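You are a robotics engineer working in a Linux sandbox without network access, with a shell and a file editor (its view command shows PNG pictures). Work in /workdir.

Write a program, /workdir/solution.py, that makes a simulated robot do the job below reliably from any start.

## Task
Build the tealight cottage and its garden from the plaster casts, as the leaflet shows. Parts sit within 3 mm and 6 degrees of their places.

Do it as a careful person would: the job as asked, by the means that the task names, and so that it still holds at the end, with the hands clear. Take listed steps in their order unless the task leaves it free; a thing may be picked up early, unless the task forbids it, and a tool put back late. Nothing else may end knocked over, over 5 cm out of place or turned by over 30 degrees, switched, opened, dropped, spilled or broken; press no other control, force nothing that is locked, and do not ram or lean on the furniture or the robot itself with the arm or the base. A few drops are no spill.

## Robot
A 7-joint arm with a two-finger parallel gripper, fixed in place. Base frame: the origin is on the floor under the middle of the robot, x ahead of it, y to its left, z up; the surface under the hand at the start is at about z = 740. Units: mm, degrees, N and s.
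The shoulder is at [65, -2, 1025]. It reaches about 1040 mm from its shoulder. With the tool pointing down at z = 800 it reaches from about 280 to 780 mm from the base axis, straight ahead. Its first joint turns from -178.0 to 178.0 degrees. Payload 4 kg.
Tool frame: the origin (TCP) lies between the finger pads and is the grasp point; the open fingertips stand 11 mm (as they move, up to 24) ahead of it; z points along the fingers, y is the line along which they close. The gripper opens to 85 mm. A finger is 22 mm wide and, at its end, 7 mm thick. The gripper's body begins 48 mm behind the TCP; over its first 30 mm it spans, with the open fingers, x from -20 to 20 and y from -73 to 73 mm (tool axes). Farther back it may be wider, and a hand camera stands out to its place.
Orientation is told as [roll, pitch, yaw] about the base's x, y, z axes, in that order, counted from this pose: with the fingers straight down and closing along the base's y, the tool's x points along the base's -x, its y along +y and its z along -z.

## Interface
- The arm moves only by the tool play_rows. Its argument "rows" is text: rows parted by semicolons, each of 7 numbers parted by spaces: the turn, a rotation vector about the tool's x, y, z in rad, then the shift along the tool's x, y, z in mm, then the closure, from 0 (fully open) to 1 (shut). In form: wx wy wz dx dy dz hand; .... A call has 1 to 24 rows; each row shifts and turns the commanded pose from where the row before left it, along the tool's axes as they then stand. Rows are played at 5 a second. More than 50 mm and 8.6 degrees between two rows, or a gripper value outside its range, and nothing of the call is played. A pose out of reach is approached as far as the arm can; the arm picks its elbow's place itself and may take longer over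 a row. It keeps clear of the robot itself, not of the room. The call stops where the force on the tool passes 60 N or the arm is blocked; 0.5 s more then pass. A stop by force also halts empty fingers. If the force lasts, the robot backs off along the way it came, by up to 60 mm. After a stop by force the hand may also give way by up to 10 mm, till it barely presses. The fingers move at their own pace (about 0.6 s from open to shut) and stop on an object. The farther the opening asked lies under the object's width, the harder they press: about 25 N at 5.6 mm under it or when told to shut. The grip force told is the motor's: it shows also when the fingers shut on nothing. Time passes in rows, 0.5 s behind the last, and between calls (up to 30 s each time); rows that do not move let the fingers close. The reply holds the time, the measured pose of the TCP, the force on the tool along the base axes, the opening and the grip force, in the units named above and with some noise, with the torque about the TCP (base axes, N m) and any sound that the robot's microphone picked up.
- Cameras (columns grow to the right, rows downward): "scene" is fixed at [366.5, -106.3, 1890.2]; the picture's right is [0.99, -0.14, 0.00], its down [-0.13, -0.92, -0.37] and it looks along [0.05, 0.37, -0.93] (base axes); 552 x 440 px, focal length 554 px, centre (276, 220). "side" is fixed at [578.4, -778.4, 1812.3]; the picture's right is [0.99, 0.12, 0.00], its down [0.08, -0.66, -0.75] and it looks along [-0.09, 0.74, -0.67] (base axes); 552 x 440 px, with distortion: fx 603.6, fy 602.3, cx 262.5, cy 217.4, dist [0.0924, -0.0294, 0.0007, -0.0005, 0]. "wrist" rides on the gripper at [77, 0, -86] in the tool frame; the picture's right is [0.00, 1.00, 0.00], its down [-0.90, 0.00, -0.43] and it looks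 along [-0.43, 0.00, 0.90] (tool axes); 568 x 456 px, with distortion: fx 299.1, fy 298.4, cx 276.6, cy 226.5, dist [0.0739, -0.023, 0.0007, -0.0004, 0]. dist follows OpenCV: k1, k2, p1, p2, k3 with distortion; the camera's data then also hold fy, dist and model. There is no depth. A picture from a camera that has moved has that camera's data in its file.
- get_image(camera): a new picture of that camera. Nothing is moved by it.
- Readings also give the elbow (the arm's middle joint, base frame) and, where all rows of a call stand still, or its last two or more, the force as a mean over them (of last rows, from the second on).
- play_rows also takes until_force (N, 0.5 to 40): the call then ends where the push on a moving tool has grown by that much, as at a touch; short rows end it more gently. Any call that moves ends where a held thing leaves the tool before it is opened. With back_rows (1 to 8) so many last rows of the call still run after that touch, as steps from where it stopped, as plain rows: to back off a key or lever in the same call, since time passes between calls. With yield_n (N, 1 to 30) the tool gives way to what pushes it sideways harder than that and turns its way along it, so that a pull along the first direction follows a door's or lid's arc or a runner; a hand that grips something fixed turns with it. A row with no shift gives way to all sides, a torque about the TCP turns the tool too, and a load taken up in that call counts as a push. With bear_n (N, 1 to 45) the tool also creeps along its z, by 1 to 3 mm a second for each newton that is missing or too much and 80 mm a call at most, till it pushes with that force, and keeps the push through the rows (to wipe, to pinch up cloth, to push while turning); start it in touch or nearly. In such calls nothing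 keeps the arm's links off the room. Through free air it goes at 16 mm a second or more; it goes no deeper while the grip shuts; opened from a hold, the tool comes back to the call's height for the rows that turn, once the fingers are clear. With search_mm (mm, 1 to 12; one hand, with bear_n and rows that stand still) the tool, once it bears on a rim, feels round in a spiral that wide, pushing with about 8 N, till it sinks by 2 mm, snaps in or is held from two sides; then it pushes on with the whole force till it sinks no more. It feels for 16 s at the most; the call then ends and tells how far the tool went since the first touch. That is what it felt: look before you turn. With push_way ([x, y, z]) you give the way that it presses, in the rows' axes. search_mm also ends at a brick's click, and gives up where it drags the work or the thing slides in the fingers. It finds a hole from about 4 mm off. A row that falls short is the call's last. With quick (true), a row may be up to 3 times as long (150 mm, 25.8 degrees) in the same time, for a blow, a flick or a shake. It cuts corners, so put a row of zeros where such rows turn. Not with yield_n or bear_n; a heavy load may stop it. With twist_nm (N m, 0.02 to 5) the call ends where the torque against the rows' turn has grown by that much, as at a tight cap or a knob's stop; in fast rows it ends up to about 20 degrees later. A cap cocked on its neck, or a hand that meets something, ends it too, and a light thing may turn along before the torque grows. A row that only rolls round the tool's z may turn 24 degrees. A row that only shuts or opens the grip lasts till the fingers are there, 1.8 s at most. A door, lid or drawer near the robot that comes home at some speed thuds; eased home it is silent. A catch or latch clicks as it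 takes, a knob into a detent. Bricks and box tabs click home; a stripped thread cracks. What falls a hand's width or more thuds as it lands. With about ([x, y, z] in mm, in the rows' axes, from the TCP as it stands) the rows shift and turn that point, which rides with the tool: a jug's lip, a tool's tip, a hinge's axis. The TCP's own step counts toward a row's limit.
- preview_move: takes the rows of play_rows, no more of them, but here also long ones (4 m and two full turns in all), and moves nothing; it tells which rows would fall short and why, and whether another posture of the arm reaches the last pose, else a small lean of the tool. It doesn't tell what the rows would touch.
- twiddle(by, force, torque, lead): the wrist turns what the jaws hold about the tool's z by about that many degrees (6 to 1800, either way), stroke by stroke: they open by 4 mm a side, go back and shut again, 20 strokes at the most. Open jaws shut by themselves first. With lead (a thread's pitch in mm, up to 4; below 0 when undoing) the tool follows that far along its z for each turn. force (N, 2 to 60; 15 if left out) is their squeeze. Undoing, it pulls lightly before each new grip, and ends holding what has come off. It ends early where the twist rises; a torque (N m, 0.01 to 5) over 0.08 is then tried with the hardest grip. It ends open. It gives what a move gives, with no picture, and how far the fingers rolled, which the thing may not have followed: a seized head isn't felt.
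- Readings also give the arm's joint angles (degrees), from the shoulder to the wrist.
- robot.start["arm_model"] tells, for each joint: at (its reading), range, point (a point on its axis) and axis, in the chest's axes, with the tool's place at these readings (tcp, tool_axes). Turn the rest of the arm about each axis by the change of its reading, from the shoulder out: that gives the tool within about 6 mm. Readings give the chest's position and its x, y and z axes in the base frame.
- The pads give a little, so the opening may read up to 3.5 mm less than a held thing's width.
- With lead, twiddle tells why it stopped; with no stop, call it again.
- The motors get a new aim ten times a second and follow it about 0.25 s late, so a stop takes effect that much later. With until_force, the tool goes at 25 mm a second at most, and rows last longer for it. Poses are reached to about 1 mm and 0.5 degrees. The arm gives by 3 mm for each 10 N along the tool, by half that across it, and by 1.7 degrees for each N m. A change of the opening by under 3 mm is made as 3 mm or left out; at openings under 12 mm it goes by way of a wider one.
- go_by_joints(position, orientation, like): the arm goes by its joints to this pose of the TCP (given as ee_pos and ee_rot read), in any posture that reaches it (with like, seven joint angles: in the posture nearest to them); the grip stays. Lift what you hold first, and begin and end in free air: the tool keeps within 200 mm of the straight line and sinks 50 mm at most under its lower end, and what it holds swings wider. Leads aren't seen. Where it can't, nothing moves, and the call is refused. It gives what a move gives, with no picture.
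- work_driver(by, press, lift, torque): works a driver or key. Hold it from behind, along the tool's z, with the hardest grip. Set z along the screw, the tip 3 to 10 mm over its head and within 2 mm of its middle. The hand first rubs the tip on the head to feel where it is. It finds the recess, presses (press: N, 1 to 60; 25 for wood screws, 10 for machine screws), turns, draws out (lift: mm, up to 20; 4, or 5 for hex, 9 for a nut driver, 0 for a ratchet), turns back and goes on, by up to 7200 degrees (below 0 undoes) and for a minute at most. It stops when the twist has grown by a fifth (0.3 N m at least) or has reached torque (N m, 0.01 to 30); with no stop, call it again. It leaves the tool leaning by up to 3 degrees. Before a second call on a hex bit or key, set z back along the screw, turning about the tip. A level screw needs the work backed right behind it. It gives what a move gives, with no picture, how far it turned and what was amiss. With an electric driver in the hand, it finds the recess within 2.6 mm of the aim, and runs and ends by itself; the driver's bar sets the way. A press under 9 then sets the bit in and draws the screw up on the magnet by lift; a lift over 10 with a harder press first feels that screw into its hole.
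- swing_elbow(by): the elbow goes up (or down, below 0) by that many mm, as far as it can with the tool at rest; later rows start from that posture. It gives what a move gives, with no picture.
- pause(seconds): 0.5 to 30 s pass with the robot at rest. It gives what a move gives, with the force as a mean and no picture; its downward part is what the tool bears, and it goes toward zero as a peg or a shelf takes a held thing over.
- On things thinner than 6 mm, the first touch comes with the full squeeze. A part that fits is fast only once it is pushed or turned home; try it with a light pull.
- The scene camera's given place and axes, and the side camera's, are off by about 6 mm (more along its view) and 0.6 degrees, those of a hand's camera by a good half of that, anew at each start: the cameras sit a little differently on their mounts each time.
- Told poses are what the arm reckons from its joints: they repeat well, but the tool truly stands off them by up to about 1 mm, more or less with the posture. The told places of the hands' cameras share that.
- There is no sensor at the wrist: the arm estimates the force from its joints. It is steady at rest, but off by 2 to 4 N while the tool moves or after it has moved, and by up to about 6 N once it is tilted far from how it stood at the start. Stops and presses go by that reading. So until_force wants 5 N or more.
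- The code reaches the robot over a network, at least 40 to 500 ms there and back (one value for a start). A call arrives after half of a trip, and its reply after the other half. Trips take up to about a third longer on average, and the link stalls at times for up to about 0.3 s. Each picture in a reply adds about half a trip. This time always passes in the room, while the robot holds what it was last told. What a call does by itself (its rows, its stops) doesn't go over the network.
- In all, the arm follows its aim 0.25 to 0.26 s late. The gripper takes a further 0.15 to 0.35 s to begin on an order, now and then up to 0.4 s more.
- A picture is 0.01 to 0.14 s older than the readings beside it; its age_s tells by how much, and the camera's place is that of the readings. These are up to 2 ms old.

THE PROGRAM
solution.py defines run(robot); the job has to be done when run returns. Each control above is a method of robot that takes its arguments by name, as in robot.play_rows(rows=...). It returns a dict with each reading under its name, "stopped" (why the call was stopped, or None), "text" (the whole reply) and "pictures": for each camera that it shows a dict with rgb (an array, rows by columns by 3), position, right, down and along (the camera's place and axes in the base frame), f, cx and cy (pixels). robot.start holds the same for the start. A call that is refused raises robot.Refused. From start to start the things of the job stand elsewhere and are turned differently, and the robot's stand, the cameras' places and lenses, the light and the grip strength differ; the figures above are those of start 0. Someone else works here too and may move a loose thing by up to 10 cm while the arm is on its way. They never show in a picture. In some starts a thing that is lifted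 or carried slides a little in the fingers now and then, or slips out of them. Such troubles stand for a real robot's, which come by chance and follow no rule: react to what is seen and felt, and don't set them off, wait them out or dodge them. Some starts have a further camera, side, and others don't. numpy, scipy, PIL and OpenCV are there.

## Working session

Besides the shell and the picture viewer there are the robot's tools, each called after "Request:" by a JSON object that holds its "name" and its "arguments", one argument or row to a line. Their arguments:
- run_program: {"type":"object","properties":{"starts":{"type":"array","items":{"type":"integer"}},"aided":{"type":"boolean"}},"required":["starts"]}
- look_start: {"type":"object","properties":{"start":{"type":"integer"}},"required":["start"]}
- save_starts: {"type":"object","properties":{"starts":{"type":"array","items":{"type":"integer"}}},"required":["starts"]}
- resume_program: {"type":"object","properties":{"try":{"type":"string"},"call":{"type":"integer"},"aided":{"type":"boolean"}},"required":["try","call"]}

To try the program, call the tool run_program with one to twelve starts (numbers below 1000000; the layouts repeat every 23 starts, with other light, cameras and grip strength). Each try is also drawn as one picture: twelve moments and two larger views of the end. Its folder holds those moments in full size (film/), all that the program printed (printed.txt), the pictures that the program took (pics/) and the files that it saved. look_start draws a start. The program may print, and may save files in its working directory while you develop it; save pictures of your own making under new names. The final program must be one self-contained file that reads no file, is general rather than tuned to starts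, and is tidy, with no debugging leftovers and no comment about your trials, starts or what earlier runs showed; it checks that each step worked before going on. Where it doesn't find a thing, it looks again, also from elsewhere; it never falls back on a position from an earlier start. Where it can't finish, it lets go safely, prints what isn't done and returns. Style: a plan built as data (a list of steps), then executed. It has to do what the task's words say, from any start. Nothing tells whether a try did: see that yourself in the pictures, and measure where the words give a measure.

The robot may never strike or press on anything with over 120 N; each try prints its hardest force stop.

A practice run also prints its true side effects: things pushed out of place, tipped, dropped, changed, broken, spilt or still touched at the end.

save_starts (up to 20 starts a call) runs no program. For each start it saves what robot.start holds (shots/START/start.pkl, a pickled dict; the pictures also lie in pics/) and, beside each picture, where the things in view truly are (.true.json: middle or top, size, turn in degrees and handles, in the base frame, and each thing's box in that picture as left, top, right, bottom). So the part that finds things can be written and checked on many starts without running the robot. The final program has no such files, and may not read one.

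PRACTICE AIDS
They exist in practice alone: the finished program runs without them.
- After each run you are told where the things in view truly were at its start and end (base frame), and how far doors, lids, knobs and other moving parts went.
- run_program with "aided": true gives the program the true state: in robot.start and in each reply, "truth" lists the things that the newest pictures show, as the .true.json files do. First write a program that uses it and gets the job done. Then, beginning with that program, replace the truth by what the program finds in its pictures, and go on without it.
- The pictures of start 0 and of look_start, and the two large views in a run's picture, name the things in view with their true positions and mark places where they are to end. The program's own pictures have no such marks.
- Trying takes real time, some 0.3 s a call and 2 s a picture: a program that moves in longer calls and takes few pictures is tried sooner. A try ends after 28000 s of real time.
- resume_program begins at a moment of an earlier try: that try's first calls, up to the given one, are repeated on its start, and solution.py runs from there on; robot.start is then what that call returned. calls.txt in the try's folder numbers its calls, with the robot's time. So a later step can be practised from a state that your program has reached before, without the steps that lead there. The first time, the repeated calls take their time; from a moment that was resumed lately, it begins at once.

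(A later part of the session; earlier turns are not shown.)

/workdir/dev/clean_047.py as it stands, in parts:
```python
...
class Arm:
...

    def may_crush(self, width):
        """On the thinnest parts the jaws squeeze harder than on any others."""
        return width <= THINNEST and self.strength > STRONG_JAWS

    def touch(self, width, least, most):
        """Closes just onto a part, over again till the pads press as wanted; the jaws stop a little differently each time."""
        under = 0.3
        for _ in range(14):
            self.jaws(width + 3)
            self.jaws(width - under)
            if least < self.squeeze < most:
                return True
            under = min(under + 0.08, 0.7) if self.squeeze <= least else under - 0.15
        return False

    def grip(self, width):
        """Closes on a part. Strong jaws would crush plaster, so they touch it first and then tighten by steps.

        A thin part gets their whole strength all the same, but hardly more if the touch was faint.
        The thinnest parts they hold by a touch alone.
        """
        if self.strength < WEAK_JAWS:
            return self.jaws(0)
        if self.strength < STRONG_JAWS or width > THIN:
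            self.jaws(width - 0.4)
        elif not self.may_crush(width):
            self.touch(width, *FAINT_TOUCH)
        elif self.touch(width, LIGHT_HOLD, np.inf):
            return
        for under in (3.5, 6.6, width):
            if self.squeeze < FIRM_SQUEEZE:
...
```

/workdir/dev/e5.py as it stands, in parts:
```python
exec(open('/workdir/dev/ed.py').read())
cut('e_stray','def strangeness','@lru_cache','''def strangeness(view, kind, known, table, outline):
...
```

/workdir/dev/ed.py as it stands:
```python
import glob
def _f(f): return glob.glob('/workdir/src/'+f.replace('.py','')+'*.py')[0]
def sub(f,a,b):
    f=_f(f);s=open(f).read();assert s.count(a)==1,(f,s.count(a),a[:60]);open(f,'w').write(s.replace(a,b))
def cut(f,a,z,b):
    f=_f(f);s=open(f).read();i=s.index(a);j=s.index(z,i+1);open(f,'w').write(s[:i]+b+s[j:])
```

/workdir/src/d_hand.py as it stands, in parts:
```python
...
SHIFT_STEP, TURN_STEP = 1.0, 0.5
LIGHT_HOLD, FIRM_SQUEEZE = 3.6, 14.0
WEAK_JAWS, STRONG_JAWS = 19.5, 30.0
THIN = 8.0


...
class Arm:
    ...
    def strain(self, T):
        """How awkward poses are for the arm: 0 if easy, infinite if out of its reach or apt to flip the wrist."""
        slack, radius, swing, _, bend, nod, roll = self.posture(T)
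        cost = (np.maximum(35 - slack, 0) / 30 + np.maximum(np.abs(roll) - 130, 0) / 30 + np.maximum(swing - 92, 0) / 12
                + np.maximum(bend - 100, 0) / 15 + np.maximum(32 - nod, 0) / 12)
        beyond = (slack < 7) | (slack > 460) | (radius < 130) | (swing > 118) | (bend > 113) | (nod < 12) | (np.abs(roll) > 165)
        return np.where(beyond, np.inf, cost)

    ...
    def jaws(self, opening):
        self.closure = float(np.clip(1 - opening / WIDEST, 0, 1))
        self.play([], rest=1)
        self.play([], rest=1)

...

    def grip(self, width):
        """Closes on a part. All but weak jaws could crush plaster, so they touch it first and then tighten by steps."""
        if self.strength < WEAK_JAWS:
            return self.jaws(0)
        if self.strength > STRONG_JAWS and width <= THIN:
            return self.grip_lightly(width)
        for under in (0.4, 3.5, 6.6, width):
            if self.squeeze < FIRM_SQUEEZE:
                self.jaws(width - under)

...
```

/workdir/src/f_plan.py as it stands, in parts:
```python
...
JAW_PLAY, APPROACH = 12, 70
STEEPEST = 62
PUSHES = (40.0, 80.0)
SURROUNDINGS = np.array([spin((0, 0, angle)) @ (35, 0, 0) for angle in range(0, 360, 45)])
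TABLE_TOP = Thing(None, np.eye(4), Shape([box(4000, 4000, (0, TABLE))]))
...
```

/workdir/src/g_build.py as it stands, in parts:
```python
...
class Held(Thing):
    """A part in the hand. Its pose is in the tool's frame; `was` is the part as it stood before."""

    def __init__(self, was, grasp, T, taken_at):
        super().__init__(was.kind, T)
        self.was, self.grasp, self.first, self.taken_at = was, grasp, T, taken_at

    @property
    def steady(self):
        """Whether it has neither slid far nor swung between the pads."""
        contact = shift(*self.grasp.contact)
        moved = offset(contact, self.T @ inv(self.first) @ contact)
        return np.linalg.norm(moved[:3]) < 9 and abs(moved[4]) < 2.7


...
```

```bash
cd /workdir && cat src/c_kit.py
```

```text
# ---------------------------------------------------------------- the kit and the plan

TABLE = 740.0
ROUND = tuple(range(0, 360, 15))

# A way to hold a part: the axis along which the jaws close, the part's width there, the outline of
# the faces that the pads meet (in the other two axes), spots on them to aim at, a cost, the least
# share of the largest possible contact that will do, and how far the faces lie off the part's middle.
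Grip = namedtuple("Grip", "axis width face spots cost least off", defaults=[0.3, 0.0])


def patch(u, v):
    (u0, u1), (v0, v1) = span(u), span(v)
    return [(u0, v0), (u1, v0), (u1, v1), (u0, v1)]


class Kind:
    """A sort of thing.

    `tint` is its colour beside the table's, `turns` are the turns about its z that leave it the same,
    and `twins` are poses with the same outline, which only a close look tells apart. `rests` are
    the poses in which it may be stood on the table for a new grasp, the upright one first.
    """

    def __init__(self, name, solids, tint, turns=(0, 180), twins=(), grips=(), rests=(np.eye(4),), shutters=(), **looks):
        self.name, self.shape, self.tint = name, Shape(solids, **looks), np.array(tint)
        self.turns, self.twins, self.grips, self.rests, self.shutters = turns, twins, grips, rests, shutters


def wall(name, length, shutters):
    """A wall, with blue shutters at some distances from its middle."""
    spots = [(0, 46), (-14, 46), (14, 46), (-length / 2 + 9, 28), (length / 2 - 9, 28)]
    grips = [Grip(1, 6.85, patch(length, (0, 55.4)), spots, 0.0),
             Grip(0, length, patch(6.85, (0, 55.4)), [(0, 42), (0, 28)], 1.5, 0.12),
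             Grip(2, 55.4, patch(length, 6.85), [(0, 0), (-length / 4, 0), (length / 4, 0)], 1.5, 0.12)]
    on_end = shift(z=length / 2) @ turn(y=90) @ shift(z=-27.7)
    return Kind(name, [box(length, 6.85, (0, 55.4))], (-0.43, 0.0, 0.2), grips=grips, rests=(np.eye(4), on_end),
                shutters=[(side * x, z) for side in (-1, 1) for x in shutters for z in range(23, 41, 2)])


def both_sides(solid):
    return [solid, solid.moved(turn(z=180))]


BASE = Kind("base", [box(200, 162, (0, 16)), lathe([(19.6, 10.2), (19.6, 16)], 0, 23, sides=36, hole=True)]
            + [box((x - 9.3, x + 9.3), (y - 9.3, y + 9.3), (7.2, 16), hole=True) for x in (-48, 48) for y in (-9, 55)]
            + [lathe([(11.5, 8.2), (11.5, 16)], x, -33, hole=True) for x in (-78, 78)]
            + [box((x - 28.45, x + 28.45), (-70.85, -63.15), (8.2, 16), hole=True) for x in (-44, 44)],
            (-0.69, 0.3, 0.0), turns=(0,), twins=[turn(z=180)])
SLOTS = [shift(0, y, 8) for y in range(-100, 101, 40)]
RACK = Kind("rack", [box(100, 244, (2, 18))] + [box(100, (y - 4.6, y + 4.6), (8, 18), hole=True) for y in range(-100, 101, 40)],
            (-0.4, 0.0, -0.5), step=3.0)
TEALIGHT = Kind("tealight", [lathe([(19.1, 0), (19.1, 16.5)], sides=36), lathe([(2.4, 16.5), (4.6, 23.4), (0, 34)], sides=12)],
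                (-0.31, 0.0, 0.33), turns=ROUND, step=3.0, grips=[Grip(1, 38.2, patch(9, (0, 16.5)), [(0, 12)], 0.0)])
POST = Kind("post", [box(17.8, 17.8, (0, 64.6)),
                     box((5, 8.9), 8.2, (0, 64.6), hole=True), box(8.2, (5, 8.9), (0, 64.6), hole=True),
                     lathe([(2.9, 64.6), (2.9, 69.3), (1.75, 72)], sides=12)],
            (-0.4, 0.0, -0.6), turns=(0,), twins=[turn(z=a) for a in (90, 180, 270)], step=1.5,
            grips=[Grip(axis, 17.8, patch(17.8, (0, 64.6)), [(0, 52), (0, 43), (0, 33)], 0.0) for axis in (0, 1)])
SIDE_WALL = wall("side wall", 52.7, [9.6])
DOOR_WALL = wall("door wall", 84.5, [14.5, 33.5])
WINDOW_WALL = wall("window wall", 84.5, [7.6, 26.6])
DOOR = [(x, z) for x in (-4, 0, 4) for z in range(13, 32, 3)]
GABLE = Kind("gable", [prism([(-46, 0), (46, 0), (46, 7.5), (8.5, 36.7), (-8.5, 36.7), (-46, 7.5)], 18),
                       lathe([(2.95, 36.7), (2.95, 56), (1.77, 59)], sides=12)]
             + both_sides(prism([(46, 0), (46, 7.5), (50.3, 12.6), (53.1, 10.2), (51.5, 0)], 18)), (-0.44, 0.0, 0.05),
             grips=[Grip(0, 18, [(-46, 0), (46, 0), (46, 7.5), (8.5, 36.7), (-8.5, 36.7), (-46, 7.5)], [(0, 22)], 0.0),
                    Grip(1, 5.9, patch(3, (39, 56)), [(0, 47)], 2.5)])
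RIDGE = Kind("ridge", [box(123.6, 15.7, (0, 11.4))] + both_sides(lathe([(3.7, 0), (3.7, 11.4)], 48, sides=16, hole=True)),
             (-0.37, -0.03, -0.4), grips=[Grip(1, 15.7, patch(123.6, (0, 11.4)), [(0, 7)], 0.0),
                                        Grip(2, 11.4, patch(80, 15.7), [(0, 0), (0, -3), (0, 3)], 1.0)])
DORMER = [(-14, 9.5), (-3.3, 22.3), (12.5, 9.5)]
SLAB = Kind("slab", [box(123.5, 46, (4, 9.5)),
                     Solid([(x, y, z) for x in (-11, 11) for y, z in DORMER] + [(0, 0.2, 27), (0, 22.2, 9.5)])]
            + both_sides(box((32.5, 37.5), 35, (0, 4))), (-1.16, -0.24, -0.25), turns=(0,), twins=[turn(z=180)],
            grips=[Grip(0, 22, DORMER, [(-2, 15)], 0.0), Grip(1, 46, patch(123.5, (4, 9.5)), [(0, 7)], 0.5),
                   Grip(2, 5.5, patch(123.5, 46), [(x, y) for x in (-51, 51) for y in (-19, 19)], 1.5, off=-6.75)])
POT = Kind("chimney pot", [lathe([(7.45, 0), (7.45, 19.3)]), lathe([(9, 19.3), (9, 23.9)]),
                           lathe([(3.55, 0), (3.55, 19.3)], sides=16, hole=True),
                           lathe([(3.55, 19.3), (3.55, 23.9)], sides=16, hole=True)],
           (-0.8, -0.12, -0.7), turns=ROUND,
           grips=[Grip(1, 18, patch(6, (19.3, 23.9)), [(0, 21.6)], 0.0), Grip(1, 14.9, patch(6, (0, 19.3)), [(0, 5)], 2.0)])
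FENCE = Kind("fence", [box(56, 7, (0, 11))]
             + [Solid([(x + u, y, z) for u, z in [(-3.45, 11), (3.45, 11), (3.45, 28), (0, 32), (-3.45, 28)] for y in (-3, 3)])
                for x in range(-24, 25, 12)], (-0.35, 0.0, 0.2), step=1.5,
             grips=[Grip(1, 6, patch(56, (12, 29)), [(0, 22)], 0.0),
                    Grip(0, 56, patch(6, (0, 28)), [(0, 22), (0, 8)], 0.5, 0.12)])
FIR = Kind("fir", [lathe([(10.9, 0), (10.9, 17.7)]), lathe([(12.2, 17.7), (15.2, 19.6), (10.3, 30.2)]),
                   lathe([(10.3, 30.2), (12.4, 32.2), (7.2, 42.5)]), lathe([(7.2, 42.5), (9, 44.5), (0, 60)])],
           (-0.32, 0.35, -0.9), turns=ROUND, matt=True, grips=[Grip(1, 30, patch(7, (17.6, 21.6)), [(0, 19.6)], 0.0)])
RACKED = [FENCE, SIDE_WALL, DOOR_WALL, WINDOW_WALL]
OUTERMOST = [SLAB, POT, FENCE, FIR]


class Step:
    """One part to set: its place in the base's frame, how far it slides in, the earlier steps whose
    parts carry or guide it, and the direction that it comes from (in its own frame)."""

    def __init__(self, name, kind, place, depth, guides=(), way=UP):
        self.name, self.kind, self.place, self.depth, self.guides, self.way = name, kind, place, depth, guides, way


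ROOF = shift(0, -46, 79.5) @ turn(x=38) @ shift(0, 23.9, -4)
BETWEEN_EAVE_AND_RIDGE = spin((-19, 0, 0)) @ UP
PLAN = [
    Step("tealight", TEALIGHT, flat(0, 23, 10.2, 0), 5.8),
    Step("front left post", POST, flat(-48, -9, 7.2, 0), 8.8),
    Step("front right post", POST, flat(48, -9, 7.2, 90), 8.8),
    Step("back right post", POST, flat(48, 55, 7.2, 180), 8.8),
    Step("back left post", POST, flat(-48, 55, 7.2, 270), 8.8),
    Step("window wall", WINDOW_WALL, flat(0, 55, 16, 0), 56, ("back left post", "back right post")),
    Step("left wall", SIDE_WALL, flat(-48, 23, 16, 90), 56, ("front left post", "back left post")),
    Step("right wall", SIDE_WALL, flat(48, 23, 16, 90), 56, ("front right post", "back right post")),
    Step("door wall", DOOR_WALL, flat(0, -9, 16, 0), 56, ("front left post", "front right post")),
    Step("left gable", GABLE, flat(-48, 23, 72, 0), 7.2, ("front left post", "back left post")),
    Step("right gable", GABLE, flat(48, 23, 72, 0), 7.2, ("front right post", "back right post")),
    Step("ridge", RIDGE, flat(0, 23, 108.7, 0), 22.3, ("left gable", "right gable")),
    Step("back slab", SLAB, flat(0, 23, 0, 180) @ ROOF, 8, ("left gable", "right gable"), BETWEEN_EAVE_AND_RIDGE),
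    Step("front slab", SLAB, flat(0, 23, 0, 0) @ ROOF, 8, ("left gable", "right gable"), BETWEEN_EAVE_AND_RIDGE),
    Step("left chimney pot", POT, flat(-48, 23, 120.2, 0), 11, ("left gable",)),
    Step("right chimney pot", POT, flat(48, 23, 120.2, 0), 11, ("right gable",)),
    Step("left fence", FENCE, flat(-44, -67, 8.2, 0), 7.8),
    Step("right fence", FENCE, flat(44, -67, 8.2, 0), 7.8),
    Step("left fir", FIR, flat(-78, -33, 8.2, 0), 7.8),
    Step("right fir", FIR, flat(78, -33, 8.2, 0), 7.8),
]
STEPS = {step.name: step for step in PLAN}
```

```bash
cd /workdir && python3 - <<'E'
exec(open('dev/ed.py').read())
sub('d_hand','''LIGHT_HOLD, FIRM_SQUEEZE = 3.6, 14.0
WEAK_JAWS, STRONG_JAWS = 19.5, 30.0
THIN = 8.0
''','''FAINT_TOUCH, LIGHT_HOLD, FIRM_SQUEEZE = 0.4, 3.6, 14.0
WEAK_JAWS, STRONG_JAWS = 19.5, 31.0
THIN, THINNEST = 8.0, 6.0
''')
cut('d_hand','    def grip(self, width):','    @property\n    def carries','''    def may_crush(self, width):
        """On the thinnest parts the jaws squeeze harder than on any others."""
        return width <= THINNEST and self.strength > STRONG_JAWS

    def touch(self, width, run_up, least):
        """Closes just onto a part, over again till the pads press on it; the jaws stop a little differently each time."""
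        for under in np.linspace(0.3, 0.9, 13):
            self.jaws(width + run_up)
            self.jaws(width - under)
            if self.squeeze > least:
                return

    def grip(self, width):
        """Closes on a part. All but weak jaws could crush plaster, so they touch it first and then tighten by steps.

        Strong jaws make sure of that touch on a thin part, and hold the thinnest parts by the touch alone.
        """
        if self.strength < WEAK_JAWS:
            return self.jaws(0)
        if self.may_crush(width):
            return self.touch(width, 4.6, LIGHT_HOLD)
        if self.strength > STRONG_JAWS and width <= THIN:
            self.touch(width, 3.2, FAINT_TOUCH)
        else:
            self.jaws(width - 0.4)
        for under in (3.5, 6.6, width):
            if self.squeeze < FIRM_SQUEEZE:
                self.jaws(width - under)

''')
sub('f_plan','STEEPEST = 62\n','STEEPEST = 62\nCRUSH_COST = 2.2\n')
E
sed -n 128,136p src/f_plan.py; grep -n "left fence\|right fence" -A32 runs/052_start110/trace.txt | cut -c1-200 | sed -n 1,130p
```

```text
        backed = T.copy()
        backed[:, :2, 3] -= APPROACH * T[:, :2, 2]
        slack = self.arm.posture([shift(*self.lift) @ T, backed]).slack.min(0)
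        costs[free] += np.where(slack > 5, self.arm.strain(T) + np.minimum(turning / 2, 0.15), np.inf)
        return costs

    def choose(self, grasp, estimates, limit=np.inf):
        """The cheapest pose at which the hand has room with this grasp, and its cost."""
        best = (limit, None)
525:STEP left fence @596
526-elbow 11 6
527-[247/181] pin fence 0.88 [43.] [-0.4 -0.7 -0.  -0.   0.   0.2]
528-grasp True 2.9 6 lean 30 30 tips 0 0
529-[248/182] between 0.75 [ 0.55 -0.14  0.01  0.    0.   -0.09] [ 0.13 -0.54 -0.47 -0.11 -0.04  0.13]
530-opening 6.0 4.0 [-3.   1.9  1.8]
531-[249/183] hold 0.76 [0.96 0.82 0.69] [0. 0. 0.] [-0.08 -0.14 -0.08 -0.03  0.02  0.06]
532-[250/184] hold 0.91 [1.16] [0. 0. 0.] [-0.05 -0.1  -0.06 -0.01  0.02 -0.01]
533-base 0.94 [-0.91  1.65  0.58 -0.07  0.01  0.11]
534-miss [ 0.83 -1.69 12.72] [ 0.05 -0.   -0.29] stray 1.87
535-[251/185] hold 0.9 [1.14] [0. 0. 0.] [-0.02 -0.17 -0.03 -0.02  0.01  0.01]
536-base 0.92 [ 0.03  0.22  0.09 -0.04  0.03  0.05]
537-miss [-0.72  0.27 -1.01] [ 0.44  0.35 -0.14] stray 0.77
538-[252/186] hold 0.88 [1.11] [0. 0. 0.] [-0.06 -0.16 -0.06 -0.02  0.02  0.02]
539-base 0.85 [-0.01 -0.24 -0.08 -0.05  0.01 -0.06]
540-miss [-0.16 -0.42  0.09] [-0.18  0.65  0.16] stray 0.45
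541-[253/187] hold 0.89 [1.15] [0. 0. 0.] [-0.06 -0.16 -0.06 -0.03  0.02  0.01]
542-base 0.94 [-0.2   0.27  0.01 -0.03 -0.02 -0.02]
543-miss [0.48 0.07 0.96] [ 0.33 -0.26  0.42] stray 0.54
544-[254/188] hold 0.87 [1.09 0.95 0.84] [0. 0. 0.] [-0.02 -0.17 -0.05 -0.03  0.01  0.01]
545-base 0.93 [ 0.37 -0.1   0.21 -0.02  0.01  0.01]
546-miss [-0.14  0.18 -0.74] [-0.49 -0.94 -0.36] stray 0.37
547-[255/189] hold 0.9 [1.14] [0. 0. 0.] [-0.05 -0.16 -0.05 -0.03  0.01  0.01]
548-base 0.95 [ 0.01 -0.08 -0.07 -0.01  0.01 -0.06]
549-miss [0.21 0.29 0.09] [0.33 0.11 0.08] stray 0.38
550-pressed - [-1.7  1.9  2.3] [0.52 0.31 4.11] depth 7.8
551-[256/190] hold SLID 0.89 [0.53 0.44 0.79] [-4.1 -0.3  9.5] [ 0.01 -0.21  0.   -0.06  0.03  0.06]
552-UNSTEADY
553-[257/191] hold 0.71 [0.92 0.78 0.64] [0. 0. 0.] [ 0.04 -0.13  0.04 -0.02  0.02  0.03]
554-down [ 0.28 -0.14  0.05] [-3.2  0.7  6.6]
555-[258/192] pin fence 0.88 [40.] [-0.6 -0.7 -0.  -0.   0.   0. ]
556-grasp True 2.9 6 lean 30 30 tips 0 0
557-[259/193] between 0.87 [ 0.02 -0.36 -0.01  0.   -0.   -0.16] [-0.31 -0.01  0.19 -0.19 -0.22  0.18]
--
577:[266/200] verify left fence 0.81 [0.35 0.45 0.61 0.11 0.14 0.02] [24.]
578:STEP right fence @691
579-[267/201] pin fence 0.81 [31.] [ 1.1  0.5 -0.   0.   0.  -0.1]
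580-grasp True 3.0 6 lean 30 30 tips 0 0
581-[268/202] between 0.69 [ 0.29 -0.21  0.02  0.   -0.   -0.18] [ 0.43 -0.26  0.39 -0.03 -0.2  -0.23]
582-opening 6.0 0.2 [-2.6  1.   1.1]
583-TROUBLE the fingers did not close on it as expected T1 @732
584-base 0.93 [ 1.27 -1.4  -0.05  0.01 -0.01 -0.01]
585-slot 0 fence 0.29 [-72. -77. -56. -95.] [ 22.3  -0.9   0.1 -11.8  -0.    0. ] -0.29
586-slot 1 fence 0.29 [-85. -83. -53. -84.] [ 22.1  -0.6   0.1 -10.   -0.    0.3] 0.0
587-slot 2 fence 0.3 [-56. -64. -60. -69.] [22.7  0.2  0.   0.   0.   0. ] -0.11
588-slot 3 fence 0.34 [-32. -44. -63. -48.] [21.3 -0.8  0.   0.   0.  -0.2] -0.0
589-slot 4 fence 0.85 [119. 120.  14.  29.] [-1.4 -0.6  0.   0.   0.   0.1] 0.76
590-slot 5 fence 0.25 [-59. -78. -87. -52.] [21.8  1.4  0.1  9.9  0.   0.2] -0.2
591-slot 0 fence 0.29 [-72. -77. -56. -95.] [ 22.3  -0.9   0.1 -11.8  -0.    0. ] -0.29
592-slot 1 fence 0.29 [-85. -83. -53. -84.] [ 22.1  -0.6   0.1 -10.   -0.    0.3] 0.0
593-slot 2 fence 0.3 [-56. -64. -60. -69.] [22.7  0.2  0.   0.   0.   0. ] -0.11
594-slot 3 fence 0.34 [-32. -44. -63. -48.] [21.3 -0.8  0.   0.   0.  -0.2] -0.0
595-slot 4 fence 0.85 [119. 120.  14.  29.] [-1.4 -0.6  0.   0.   0.   0.1] 0.76
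596-slot 5 fence 0.25 [-59. -78. -87. -52.] [21.8  1.4  0.1  9.9  0.   0.2] -0.2
597-stock 7 [('fence', 258.0, 427.0, 0), ('fir', 770.0, 26.0, 0), ('fir', 732.0, -70.0, 0)]
598-[269/223] pin fence 0.9 [45.] [-0.8 -1.2 -0.  -0.   0.   0.5]
599-grasp True 3.0 6 lean 30 30 tips 0 0
600-[270/224] between 0.88 [ 0.41 -0.39  0.01 -0.    0.   -0.03] [-0.53  0.12  0.67  0.22 -0.06  0.29]
601-opening 6.0 4.7 [-3.5  2.4  1. ]
602-[271/225] hold 0.77 [0.98 0.84 0.71] [0. 0. 0.] [-0.01 -0.08 -0.   -0.02  0.   -0.01]
603-[272/226] hold 0.92 [1.16] [0. 0. 0.] [ 0.02 -0.11  0.01 -0.04  0.01  0.07]
604-base 0.91 [-1.86 -0.9  -0.17  0.03  0.01 -0.1 ]
605-miss [ 1.85  0.58 13.48] [-0.01  0.06 -0.23] stray 1.94
606-[273/227] hold 0.83 [1.06 0.92 0.8 ] [0. 0. 0.] [-0.02 -0.13 -0.   -0.01  0.01  0.03]
607-base 0.89 [-0.42  0.24  0.01  0.03 -0.02  0.04]
608-miss [ 0.26 -0.25 -0.52] [-0.13  0.53 -0.07] stray 0.36
609-[274/228] hold 0.83 [1.07 0.93 0.82] [0. 0. 0.] [-0.03 -0.1  -0.01 -0.03  0.01  0.02]
610-base 0.91 [ 0.18 -0.19 -0.09  0.04 -0.01 -0.09]
--
640:[285/239] verify right fence 0.84 [ 0.01 -0.35 -0.25 -0.9   0.1   0.04] [40.]
641-STEP left fir @857
642-elbow 14 5
643-[286/240] pin fir 0.85 [18.] [ 0.4  0.3 -0.   0.  -0.   0.2]
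644-grasp True 0.6 30 lean 0 0 tips 0 0
645-[287/241] between 0.76 [ 0.57  0.04 -0.01  0.   -0.01  0.01] [-0.15  0.   -0.27  0.19 -0.14 -0.37]
646-opening 30.0 18.5 [-1.6  1.6  0.1]
647-[288/242] hold 0.79 [1.12] [0. 0. 0.] [ 0.03 -0.07 -0.03  0.09 -0.03  0.  ]
648-elbow 15 5
649-[289/243] hold 0.75 [1.01 0.87 0.8 ] [0. 0. 0.] [ 0.04 -0.1  -0.02  0.07 -0.02  0.  ]
650-base 0.97 [ 1.53  2.03  0.09 -0.   -0.03  0.19]
651-miss [-1.31  0.12 12.82] [ 0.06 -0.21  0.12] stray 1.33
652-[290/244] hold 0.79 [1.03 0.87 0.54] [0. 0. 0.] [-0.05 -0.11 -0.04  0.11 -0.01  0.  ]
653-base 0.98 [ 0.18 -0.38  0.01 -0.02 -0.03  0.  ]
654-miss [-0.11  0.01  0.09] [ 0.04 -0.15  0.12] stray 0.11
655-pressed - [-2.1  2.9  2.4] [-0.46  0.41  0.58] depth 7.8
656-base 0.9 [-0.34  0.25  0.09  0.01  0.01 -0.  ]
657-[291/245] verify left fir 0.79 [-0.05  0.4  -0.11  0.01 -0.01 -0.01] [12.]
658-STEP right fir @885
659-[292/246] pin fir 0.86 [19.] [-1.7  0.4 -0.  -0.   0.   0.2]
660-grasp True 1.0 30 lean 0 0 tips 0 0
661-[293/247] between 0.79 [-0.47 -0.09  0.03  0.   -0.    0.02] [ 0.28  0.32  0.21 -0.17 -0.23 -0.08]
662-opening 30.0 17.3 [-1.   1.1  0.6]
663-[294/248] hold 0.8 [1.1] [0. 0. 0.] [ 0.13  0.12 -0.08  0.03  0.04 -0.  ]
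664-[295/249] hold 0.72 [0.98 0.88 0.73] [0. 0. 0.] [ 0.12  0.06 -0.07  0.    0.03 -0.  ]
665-base 0.89 [-1.12 -1.86 -0.74 -0.02  0.05 -0.16]
666-miss [ 1.73  2.54 16.35] [-0.01 -0.29 -0.34] stray 3.09
667-[296/250] hold 0.69 [0.93 0.82 0.65] [0. 0. 0.] [ 0.12  0.06 -0.08  0.03  0.04 -0.  ]
668-base 0.9 [-0.09  0.    0.1  -0.02  0.04 -0.03]
669-miss [ 0.68 -0.2   0.27] [-0.02 -0.24  0.12] stray 0.72
670-[297/251] hold 0.74 [0.99 0.87 0.68] [0. 0. 0.] [ 0.19  0.05 -0.08  0.03  0.02 -0.  ]
671-base 0.9 [ 0.   -0.31  0.16 -0.01 -0.03  0.04]
672-miss [-0.27 -0.4   0.55] [-1.18 -0.15  0.21] stray 0.47
--
700:shown left fence 512
701:[304/257] verify left fence 0.55 [-0.06  0.27  1.4  -0.19  1.1  -0.65] [46.]
702:shown right fence 437
703:[305/257] verify right fence 0.74 [ 0.57 -0.04 -0.02 -0.41 -0.47  0.1 ] [92.]
704-shown left fir 102
705-[306/257] verify left fir 0.82 [-0.68  0.34 -0.25 -0.12  0.34 -0.  ] [34.]
706-shown right fir 88
707-[307/257] verify right fir 0.76 [ 0.36  0.02  0.28 -0.17 -0.1   0.01] [23.]
708-cpu 183
```

```bash
cd /workdir && python3 - <<'E'
exec(open('dev/ed.py').read())
sub('f_plan','''self.arm.strain(T) + np.minimum(turning / 2, 0.15), np.inf)
        return costs
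''','''self.arm.strain(T) + np.minimum(turning / 2, 0.15), np.inf)
        return costs + [[CRUSH_COST * self.arm.may_crush(grasp.width)] for grasp in options]
''')
E
sed -n 558,577p runs/052_start110/trace.txt | cut -c1-200; cat src/b_view.py
```

```text
opening 6.0 4.7 [-2.8  1.1 -0.5]
[260/194] hold 0.84 [1.05 0.89 0.75] [0. 0. 0.] [ 0.03 -0.21  0.05 -0.07  0.02  0.09]
[261/195] hold 0.85 [1.1] [0. 0. 0.] [ 0.04 -0.16  0.05 -0.03  0.02  0.02]
base 0.95 [-0.03 -0.19 -0.06 -0.02 -0.02 -0.05]
miss [ 0.38  0.14 12.57] [ 0.01  0.25 -0.31] stray 0.43
[262/196] hold 0.92 [1.18] [0. 0. 0.] [ 0.05 -0.16  0.06 -0.01  0.02  0.02]
base 0.94 [-0.26  0.18  0.18 -0.01 -0.    0.01]
miss [-0.29 -0.08  0.83] [0.08 0.73 0.23] stray 0.32
[263/197] hold 0.85 [1.09 0.96 0.82] [0. 0. 0.] [ 0.05 -0.13  0.07 -0.    0.02  0.01]
base 0.9 [ 0.18 -0.12 -0.18 -0.01  0.01  0.05]
miss [ 0.35 -0.27 -0.16] [0.26 0.25 0.19] stray 0.47
[264/198] hold 0.93 [1.17] [0. 0. 0.] [ 0.05 -0.18  0.07 -0.03  0.02  0.02]
base 0.89 [-0.09  0.03 -0.05  0.   -0.01 -0.02]
miss [-0.38  0.34 -0.09] [-0.37  0.89  0.5 ] stray 0.51
[265/199] hold 0.92 [1.17] [0. 0. 0.] [ 0.05 -0.17  0.06 -0.03  0.02  0.02]
base 0.94 [0.13 0.16 0.3  0.   0.01 0.01]
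miss [-0.07  0.12 -0.02] [-0.06  0.57 -0.24] stray 0.18
pressed - [-2.6  2.   3.2] [0.45 0.59 3.17] depth 7.8
base 0.94 [-0.07  0.27 -0.29  0.    0.06 -0.05]
[266/200] verify left fence 0.81 [0.35 0.45 0.61 0.11 0.14 0.02] [24.]
# ---------------------------------------------------------------- pictures

PIXEL_ORIGIN = -0.5
CHROMA_WEIGHT = 1.5
EDGE_FLOOR = 3.0
CHANCE, STRAY_RIDGE = 0.45, 0.12
DIRECTIONS = 12


class View:
    """One picture with its camera. `told` is the camera's pose as reported, `T` as calibrated."""

    def __init__(self, picture, correction=np.eye(4)):
        self.rgb = np.asarray(picture["rgb"])
        axes = np.array([picture["right"], picture["down"], picture["along"]], float).T
        self.told = pose(picture["position"], Rotation.from_matrix(axes).as_matrix())
        self.T = self.told @ correction
        self.focal = np.array([picture["f"], picture.get("fy", picture["f"])], float)
        self.middle = np.array([picture["cx"], picture["cy"]], float) + PIXEL_ORIGIN
        self.dist = np.array(picture.get("dist", np.zeros(5)), float)
        self.size = np.array(self.rgb.shape[1::-1])
        self.screens = []

    @property
    def eye(self):
        return self.T[:3, 3]

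    def pixels(self, local):
        """Pixels of points in the camera's frame."""
        k1, k2, p1, p2, k3 = self.dist
        z = np.maximum(local[..., 2], 1e-3)
        x, y = np.clip(local[..., 0] / z, -1.6, 1.6), np.clip(local[..., 1] / z, -1.6, 1.6)
        r2 = x * x + y * y
        radial = 1 + r2 * (k1 + r2 * (k2 + r2 * k3))
        u = x * radial + 2 * p1 * x * y + p2 * (r2 + 2 * x * x)
        v = y * radial + p1 * (r2 + 2 * y * y) + 2 * p2 * x * y
        return np.stack([u, v], axis=-1) * self.focal + self.middle

    def project(self, points):
        return self.pixels(apply(inv(self.T), points))

    def within(self, pixels, margin=0):
        return ((pixels >= margin) & (pixels <= self.size - 1 - margin)).all(axis=-1)

    def rays(self, pixels):
        plain = (np.asarray(pixels, float).reshape(-1, 1, 2) - self.middle) / self.focal
        plain = cv2.undistortPoints(plain, np.eye(3), self.dist).reshape(-1, 2)
        return np.c_[plain, np.ones(len(plain))] @ self.T[:3, :3].T

    def on_level(self, pixels, z):
        rays = self.rays(pixels)
        return self.eye + rays * ((z - self.eye[2]) / np.minimum(rays[:, 2:], -1e-3))

    @cached_property
    def tones(self):
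        """Brightness and two colour differences, as floats."""
        return cv2.cvtColor(self.rgb.astype(np.float32), cv2.COLOR_RGB2YCrCb)

    def sample(self, image, pixels, how=cv2.INTER_LINEAR):
        grid = pixels.reshape(-1, pixels.shape[-2], 2).astype(np.float32)
        values = cv2.remap(image, grid[..., 0], grid[..., 1], how, borderMode=cv2.BORDER_REPLICATE)
        return values.reshape(pixels.shape[:-1] + image.shape[2:])

    def edges_of(self, shape, T, others=()):
        """A placed shape's visible edge points (own frame), with their pixels and normals in the picture."""
        points, tangents = shape.seen_from(apply(inv(T), self.eye))
        world = apply(T, points)
        pixels = self.project(world)
        way = self.project(world + 0.2 * tangents @ T[:3, :3].T) - pixels
        keep = self.within(pixels, 4) & (apply(inv(self.T), world)[:, 2] > 20)
        normals = unit(way)[:, ::-1] * (1, -1)
        for other, place in list(others) + self.screens:
            if keep.any():
                back = inv(place)
                keep[keep] = ~other.hides(apply(back, self.eye), apply(back, world[keep]))
        weights = np.minimum(np.linalg.norm(way, axis=1) / 0.2 * shape.step / 3, 1)
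        if shape.matt and keep.any():
            covered = paint(np.zeros(self.rgb.shape[:2], np.uint8), [self.project(apply(T, s.points)) for s in shape.material], 1)
            weights[self.sample(cv2.erode(covered, np.ones((5, 5))), pixels[None])[0] > 0] *= 0.2
        return points[keep], pixels[keep], normals[keep], weights[keep]

    @cached_property
    def ridges(self):
        """How clearly an edge runs through each pixel: a picture for each direction, one below the other."""
        tones = self.tones * np.float32([1, CHROMA_WEIGHT, CHROMA_WEIGHT]) ** 0.5
        dx, dy = (cv2.Sobel(tones, cv2.CV_32F, *order, scale=0.25) for order in ((1, 0), (0, 1)))
        xx, xy, yy = (cv2.GaussianBlur((a * b).sum(-1), (0, 0), 0.7) for a, b in ((dx, dx), (dx, dy), (dy, dy)))
        pictures = []
        for angle in np.arange(DIRECTIONS, dtype=np.float32) * np.pi / DIRECTIONS:
            c, s = np.cos(angle), np.sin(angle)
            power = np.maximum(xx * c * c + xy * 2 * c * s + yy * s * s, 0)
            step = np.sqrt(power)
            beside = sum(cv2.warpAffine(step, np.c_[np.eye(2), (k * c, k * s)], step.shape[::-1], borderMode=cv2.BORDER_REPLICATE)
                         for k in (-2, 2)) / 2
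            pictures.append(np.maximum(step - beside, 0) / (step + 4) * (power / (xx + yy + 1e-3)) ** 2)
        return np.vstack(pictures)

    @cached_property
    def wide_ridges(self):
        return cv2.dilate(self.ridges, np.ones((3, 3))) - 0.05

    def scan(self, shape, T, ways, steps, others, coarse=False):
        """Shifts a shape by some steps along some directions, and heeds the edges that this moves in the picture.

        Returns how much more clearly than by chance they show at each step, and their weight.
        """
        points, pixels, normals, weights = self.edges_of(shape, T, others)
        if not len(points):
            return np.zeros(len(steps)), 0.0
        world = apply(T, points)
        rates = np.linalg.norm([((self.project(world + way) - pixels) * normals).sum(1) for way in ways], axis=0)
        weights = weights * np.minimum(rates, 0.8) ** 2
        moved = self.project(world + (steps @ ways)[:, None])
        shown = self.within(moved, 2)
        moved[..., 1] += self.size[1] * (np.round(np.arctan2(*normals.T[::-1]) / np.pi * DIRECTIONS) % DIRECTIONS)
        return (self.sample(self.wide_ridges if coarse else self.ridges, moved) - STRAY_RIDGE) * shown @ weights, weights.sum()

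    def find_edges(self, pixels, normals, reach):
        """Looks along the normals for steps in the picture: their distances and strengths."""
        steps = np.arange(-reach - 1, reach + 1.01, 0.5)
        across = pixels[:, None] + steps[:, None] * normals[:, None]
        along = (normals[:, ::-1] * (1, -1))[:, None]
        profile = sum(self.sample(self.tones, across + k * along, cv2.INTER_CUBIC) for k in (-1.3, 0, 1.3)) / 3
        slope = (profile[:, 3:] + profile[:, 2:-1] - profile[:, 1:-2] - profile[:, :-3]) / 2
        strength = np.sqrt(slope[..., 0] ** 2 + CHROMA_WEIGHT * (slope[..., 1:] ** 2).sum(-1))
        places = (steps[1:-2] + steps[2:-1]) / 2
        left, mid, right = strength[:, :-2], strength[:, 1:-1], strength[:, 2:]
        merit = np.sqrt(mid) * ((mid >= left) & (mid > right)) * np.exp(-0.5 * (places[1:-1] / (0.6 * reach)) ** 2)
        rows, best = np.arange(len(pixels)), merit.argmax(axis=1)
        a, b, c = left[rows, best], mid[rows, best], right[rows, best]
        found = places[1:-1][best] + 0.25 * (a - c) / np.minimum(a - 2 * b + c, -1e-6)
        return np.clip(found, -reach, reach), b * (merit[rows, best] > 0)


def paint(image, outlines, value):
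    for outline in outlines:
        hull = cv2.convexHull(np.clip(outline, -4000, 4000).astype(np.float32))
        cv2.fillConvexPoly(image, np.round(hull * 8).astype(np.int32), value, shift=3)
    return image


def reweighted(pixels, normals, weights):
    """Two sets of weights for edge points: those for measuring are low where another edge runs close by,
    and those for counting evidence are shared out where several edges fall on one line."""
    i, j = cKDTree(pixels).query_pairs(6.0, output_type="ndarray").T
    alike = np.abs((normals[i] * normals[j]).sum(1)) > 0.9
    i, j = np.r_[i[alike], j[alike]], np.r_[j[alike], i[alike]]
    across, along = (np.abs(((pixels[j] - pixels[i]) * way).sum(1)) for way in (normals[i], normals[i][:, ::-1] * (1, -1)))
    crowded = np.bincount(i, (across > 0.35 + 0.2 * along) & (across < 2.6) & (np.hypot(across, along) < 5), len(pixels)) > 0
    load = (weights + np.bincount(i, weights[j] * (1 - along / 6) * (across < 1.5), len(pixels))) / 2
    return weights * np.where(crowded, 0.1, 1), weights / np.maximum(load, 1)


Fit = namedtuple("Fit", "values support evidence")


def fit_edges(scenes, sigmas, start=None, reaches=(6, 4, 2.5, 2, 2)):
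    """Finds the numbers that lay the models' edges on those of the pictures.

    scenes(values) lists (view, camera pose, shape, pose, other bodies); sigmas tell how far each
    number is expected to lie from zero. The result also holds the share of the edges that were met,
    and how many more were met than chance would give.
    """
    sigmas = np.asarray(sigmas, float)
    free = np.flatnonzero(sigmas > 0)
    values = np.zeros(len(sigmas)) if start is None else np.array(start, float)
    for reach in reaches:
        targets = []
        for view, camera, shape, T, others in scenes(values):
            view.T = camera
            points, pixels, normals, weights = view.edges_of(shape, T, others)
            if len(points):
                found, strength = view.find_edges(pixels, normals, reach)
                clear = strength ** 2 / (strength ** 2 + EDGE_FLOOR ** 2)
                targets.append((points, normals, (pixels * normals).sum(1) + found, clear, *reweighted(pixels, normals, weights)))
            else:
                targets.append((points, normals, *[weights] * 4))
        clear, weights, shares = (np.concatenate([t[k] for t in targets]) for k in (3, 4, 5))
        if weights.sum() < 5:
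            return Fit(values, 0.0, 0.0)

        def misses(trial):
            return np.concatenate([(view.pixels(apply(inv(camera) @ T, t[0])) * t[1]).sum(1) - t[2]
                                   for (view, camera, _, T, _), t in zip(scenes(trial), targets)])

        miss = misses(values)
        slopes = np.stack([(misses(values + 0.01 * np.eye(len(values))[k]) - miss) / 0.01 for k in free], axis=1)
        step = np.zeros(len(free))
        for scale in np.geomspace(reach / 2, reach / 6, 6):
            trust = weights * clear / (1 + ((miss + slopes @ step) / scale) ** 2) ** 2
            normal = slopes.T @ (slopes * trust[:, None]) + np.diag(sigmas[free] ** -2.0)
            step = -np.linalg.solve(normal, slopes.T @ (trust * miss) + values[free] / sigmas[free] ** 2)
        values[free] += step
        miss = miss + slopes @ step
    met = clear * (np.abs(miss) < 0.8)
    return Fit(values, float(met @ weights / weights.sum()), float((met - CHANCE) @ shares))
```

```bash
cd /workdir && sed -n 1,75p src/e_find.py; grep -n "def lookalikes" -A14 src/*.py; cat dev/t_debug.py
```

```text
# ---------------------------------------------------------------- finding things on the table

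CELL = 2.0
LOOSE_HEIGHT = 72.0
DISCORD = 0.2
TINT_SPREAD = np.array([0.25, 0.15, 0.5])
LEAFLET_PROFILE = [(-3, 0), (125, 265), (300, 265), (300, 0)]


class Thing:
    """Something in the room: one of the kit's kinds, or clutter (kind None) that only has to be avoided."""

    def __init__(self, kind, T, shape=None):
        self.kind, self.T, self.shape = kind, T, shape or kind.shape

    @property
    def centre(self):
        return apply(self.T, self.shape.centre)

    @property
    def body(self):
        return self.shape, self.T

    @property
    def top(self):
        return apply(self.T, self.shape.corners)[:, 2].max()

    @property
    def leeway(self):
        """The doubt in its height and lean: next to none, unless it is propped on other things."""
        propped = lean(self.T) > 1 and np.sort(apply(self.T, self.shape.corners)[:, 2])[2] > TABLE + 0.3
        return (1, 1.5, 1.5) if propped else (0.2, 0.1, 0.1)

    def underlies(self, point):
        """Whether a point lies over it, or nearly."""
        return (np.abs(apply(inv(self.T), point)[:2]) < self.shape.corners.max(0)[:2] + 10).all()


def tints(rgb):
    """Per pixel, on log scales: blue against red, green against both, and brightness."""
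    r, g, b = np.log(cv2.GaussianBlur(rgb.astype(np.float32), (0, 0), 0.7) + 6).transpose(2, 0, 1)
    return np.dstack([b - r, g - (r + b) / 2, (r + g + b) / 3])


def table_tint(views):
    """The colour of the table top, which is the bluest large area in the pictures."""
    values = np.vstack([tints(view.rgb)[::4, ::4].reshape(-1, 3) for view in views])
    return np.median(values[values[:, 0] > np.percentile(values[:, 0], 92) - 0.12], axis=0)


def is_table(tint):
    """For tints taken relative to the table's."""
    return np.hypot(np.minimum(tint[..., 0], tint[..., 0] / 2), 1.3 * tint[..., 1]) < 0.165


def without_specks(mask, least):
    _, labels, stats, _ = cv2.connectedComponentsWithStats(mask.astype(np.uint8), connectivity=4)
    return mask & (stats[:, cv2.CC_STAT_AREA] >= least)[labels]


def table_outline(view):
    """The table's rough outline, from a fixed camera's picture."""
    top = is_table(tints(view.rgb) - table_tint([view]))
    top = without_specks(cv2.morphologyEx(top.astype(np.uint8), cv2.MORPH_OPEN, np.ones((5, 5))) > 0, 1500)
    return cv2.convexHull(view.on_level(np.argwhere(top)[::5, ::-1], TABLE)[:, :2].astype(np.float32))


def grown(mask, cells):
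    return cv2.dilate(mask.astype(np.uint8), np.ones((2 * cells + 1, 2 * cells + 1))) > 0


def cast_on_table(eye, points):
    """Where the lines from an eye through points meet the table."""
    return eye[:2] + (points[:, :2] - eye[:2]) * (eye[2] - TABLE) / np.maximum(eye[2] - points[:, 2:], 20)

src/e_find.py:236:def lookalikes(kind, T):
src/e_find.py-237-    """A part's pose, followed by those in which it has the same outline."""
src/e_find.py-238-    middle = shift(*kind.shape.centre)
src/e_find.py-239-    return [T] + [T @ middle @ twin @ inv(middle) for twin in kind.twins]
src/e_find.py-240-
src/e_find.py-241-
src/e_find.py-242-def lengthwise(kind, T, views, others, reach):
src/e_find.py-243-    """A long part's sides match at any shift along them. This is the pose along it at which its ends show best."""
src/e_find.py-244-    way = unit(max(T[:3, :3].T * np.ptp(kind.shape.corners, axis=0)[:, None] * (1, 1, 0), key=np.linalg.norm))
src/e_find.py-245-    steps = np.arange(-reach, reach, 0.25)[:, None]
src/e_find.py-246-    return shift(*way * steps[sum(view.scan(kind.shape, T, way[None], steps, others)[0] for view in views).argmax()]) @ T
src/e_find.py-247-
src/e_find.py-248-
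src/e_find.py-249-def lattice(xs, zs):
src/e_find.py-250-    return np.array(list(itertools.product(xs, zs)), float)
PARTS = [TEALIGHT, POST, GABLE, RIDGE, SLAB, POT, FIR] + RACKED
_note=Arm.note
def _mynote(self,reply): _note(self,reply);self.force=np.array(reply["ft_force"])
Arm.note=_mynote
def _debug():
    import pickle,time,traceback,base64
    global trace,run
    np.set_printoptions(precision=2,suppress=True,linewidth=200,legacy='1.25')
    calls=[];log=[];lines=[];shows=[];state={'calls':0};saves={}
    KINDS={k.name:k for k in PARTS+[BASE,RACK]}
    look=Arm.look
    def mylook(self):
        v=look(self);v.index=len(log);log.append(('v',cv2.imencode('.png',v.rgb)[1],v.told,v.opening));return v
    Arm.look=mylook
    def pack(t): return t and (t.kind and t.kind.name,t.T,None if t.kind else t.shape.corners)
    def unpack(p): return p and (Thing(KINDS[p[0]],p[1]) if p[0] else Thing(None,p[1],Shape([Solid(p[2])])))
    def save(name):
        b=state['b']
        saves[name]=dict(calls=state['calls'],base=pack(b.base),rack=pack(b.rack),loose=[pack(t) for t in b.loose],clutter=[pack(t) for t in b.clutter],
            built={s.name:T for s,T in b.built.items()},corr=b.arm.correction,bias=b.arm.bias,table=b.table,outline=b.outline,closure=b.arm.closure,strength=b.arm.strength,
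            mishaps=list(b.mishaps),scene=state['scene'],hold=b.held and (pack(b.held.was),(b.held.grasp.tool,b.held.grasp.width,b.held.grasp.contact),b.held.first,b.held.taken_at,b.held.T),step=state.get('step'))
    init=Builder.__init__
    def myinit(self,robot):
        if RESUME:
            S=pickle.loads(base64.b64decode(RESUME));state['calls']=S['calls'];state['first']=S['step']
            robot.start['pictures']=dict(robot.start.get('pictures') or {},**S['scene'])
        state['scene']={k:dict(v) for k,v in robot.start['pictures'].items()}
        init(self,robot);state['b']=self
        if RESUME:
            self.base,self.rack=unpack(S['base']),unpack(S['rack']);self.loose=[unpack(p) for p in S['loose']];self.clutter=[unpack(p) for p in S['clutter']]
            self.built={STEPS[n]:T for n,T in S['built'].items()};self.arm.correction=S['corr'];self.table=S['table'];self.calibrated=True;self.arm.closure=S['closure']
            self.arm.bias=S['bias'];self.mishaps=S.get('mishaps') or [self.arm.pose[:3,3]]*(S['mode']=='trouble')
            h=S.get('hold') or S.get('held') and ((S['held'][0],S['taken']@S['held'][1],None),S['grasp'][1:],S['held'][1],S['taken'],S['held'][1])
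            if h: self.held=Held(unpack(h[0]),Grasp(KINDS[h[0][0]],*h[1]),h[2],h[3]);self.held.T=h[4]
            self.arm.strength=S.get('strength',25);self.arm.gauge_strength=lambda:None
            survey=self.survey
            def first(): 
                self.survey=survey
                if S['mode']=='trouble': self.free_hand();survey()
                if S['mode']=='survey': survey()
            self.survey=first
    Builder.__init__=myinit
    see=Builder.see_through
    def mysee(self,step):
        if step in self.built: return
        state['step']=step.name;save(step.name);lines.append('STEP %s @%d'%(step.name,state['calls']));see(self,step)
        if step.name==STOP: raise KeyboardInterrupt
    Builder.see_through=mysee
    def trace(*w,show=None):
        tag=''
        if w[0]=='STEP': return
        if w[0]=='TROUBLE':
            n='T%d'%sum(k[0]=='T' for k in saves);save(n);w=w+(n,'@%d'%state['calls'])
        if show:
            v,shape,T,others=show;tag='[%d/%d] '%(len(shows),v.index)
            shows.append((v.index,v.edges_of(shape,T,others)[1],str(w[0]),T))
        lines.append(tag+' '.join(str(x) for x in w))
    class Counted:
        def __init__(self,robot): self.r=robot;self.start=dict(robot.start);self.Refused=robot.Refused
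        def __getattr__(self,n):
            f=getattr(self.r,n)
            def g(**k):
                state['calls']+=1;r=f(**k);state['clock']=r.get('clock')
                t=r.get('text','');calls.append((n,k,{a:b for a,b in r.items() if a!='pictures'}))
                extra=[l for l in t.split('\n') if 'sound' in l or 'heard' in l or 'thud' in l]
                if extra: lines.append('SOUND @%d '%state['calls']+' '.join(extra))
                if r.get('stopped') and 'as much as was asked' not in r['stopped']: lines.append('STOP @%d '%state['calls']+r['stopped'])
                return r
            return g
    real=run
    def run(robot):
        t0=time.process_time()
        try: real(Counted(robot))
        except KeyboardInterrupt: pass
        except Exception:
            lines.append(traceback.format_exc());print('CRASH',lines[-1][-120:])
        b=state['b']
        print('built',len(b.built),'N',b.arm.strength,'presses',sum(l.startswith('pressed') for l in lines))
        open('trace.txt','w').write('\n'.join(lines)+'\ncpu %.0f\n'%(time.process_time()-t0))
        pickle.dump((log,{k:v for k,v in state['scene']['wrist'].items() if k!='rgb'}),open('log.pkl','wb'))
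        pickle.dump((shows,b.arm.correction),open('shows.pkl','wb'));pickle.dump(calls,open('calls.pkl','wb'));pickle.dump(saves,open('saves.pkl','wb'))
_debug()
if 'BIAS' in OPT:
    _sight=Builder.sight
    def _biased(self,step,turned):
        a=np.radians(137*PLAN.index(step));return shift(np.cos(a)*OPT['BIAS'],np.sin(a)*OPT['BIAS'],0)@_sight(self,step,turned)
    Builder.sight=_biased
if 'DROP' in OPT:
    import zlib
    _insert=Builder.insert;_D={}
    def _dropping(self,step,move):
        arm=self.arm
        if not _D:
            _D['rng']=np.random.default_rng(zlib.crc32(self.robot.start['pictures']['wrist']['rgb'].tobytes())+int(OPT.get('SEED',0)))
            p=np.array([{TEALIGHT:0.3,RIDGE:0.5,SLAB:0.4,POST:0.6}.get(s.kind,1) for s in PLAN]);p[:int(OPT.get('FIRST',0))]=0
            _D['steps']=set(_D['rng'].choice(20,int(OPT['DROP']),replace=False,p=p/p.sum()))
        rng=_D['rng'];n=PLAN.index(step)
        if n not in _D['steps']: return _insert(self,step,move)
        _D['steps'].remove(n);u=rng.uniform()
        if u<0.45:
            T=arm.within_reach(shift(*rng.normal(size=2)*8,rng.uniform(10,40))@about(arm.pose[:3,3],rng.normal(size=3)*12)@arm.pose)
            arm.move(line(arm.pose,shift(z=25)@arm.pose,15)+line(shift(z=25)@arm.pose,shift(z=10)@T,15))
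        else:
            way=(self.base.T@step.place)[:3,:3]@step.way
            path=route(arm,shift(*way*(step.depth+15))@move.target@inv(self.held.T),self.riders(),self.room(),0.6)
            arm.move(path[:max(1,int(len(path)*(rng.uniform(0.15,0.8) if u<0.85 else 1)))])
        trace('DROPPED',step.name,round(u,2),(arm.pose@self.held.T)[:3,3].round())
        arm.jaws(min(arm.opening+20,85))
        raise Trouble('dropped')
    Builder.insert=_dropping
if 'FLIP' in OPT:
    _carry=Builder.carry_out;_F=set()
    FL={'tealight':([100],'x'),'right gable':([108],'x'),'ridge':([70],'x'),'front slab':([97],'y'),'right chimney pot':([86,180],'x')}
    def _flipping(self,step):
        if step.name in FL and step.name not in _F:
            _F.add(step.name);thing=self.pick(step);kind=thing.kind;angles,ax=FL[step.name];ax=np.eye(3)['xy'.index(ax)]
            for angle in angles:
                def choose(thing):
                    room=self.room(thing);source,spot=self.source(thing,room),self.free_spot(thing,room)
                    for height in (0,8,16,30,45):
                        poses=[spot@flat(0,0,height,yaw)@kind.shape.grounded(turn(*angle*a)) for yaw in range(0,360,30) for a in (ax,-ax)]
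                        globals()['STEEPEST']=100;move=best_move(kind,source,Station(self.arm,room,poses,40*UP,45),16);globals()['STEEPEST']=62
                        if move: return move.cost,move,False
                    return np.inf,None,False
                if not choose(thing)[1]: trace('NOFLIP',step.name,angle);return _carry(self,step)
                thing=self.set_down(self.take(thing,choose)[0].target);self.loose.append(thing)
            trace('DROPPED flip',step.name)
            raise Trouble('flipped',thing)
        return _carry(self,step)
    Builder.carry_out=_flipping
if 'CRUSH' in OPT: CRUSH_COST=OPT['CRUSH']
if 'STRONG' in OPT: STRONG_JAWS=OPT['STRONG']
```

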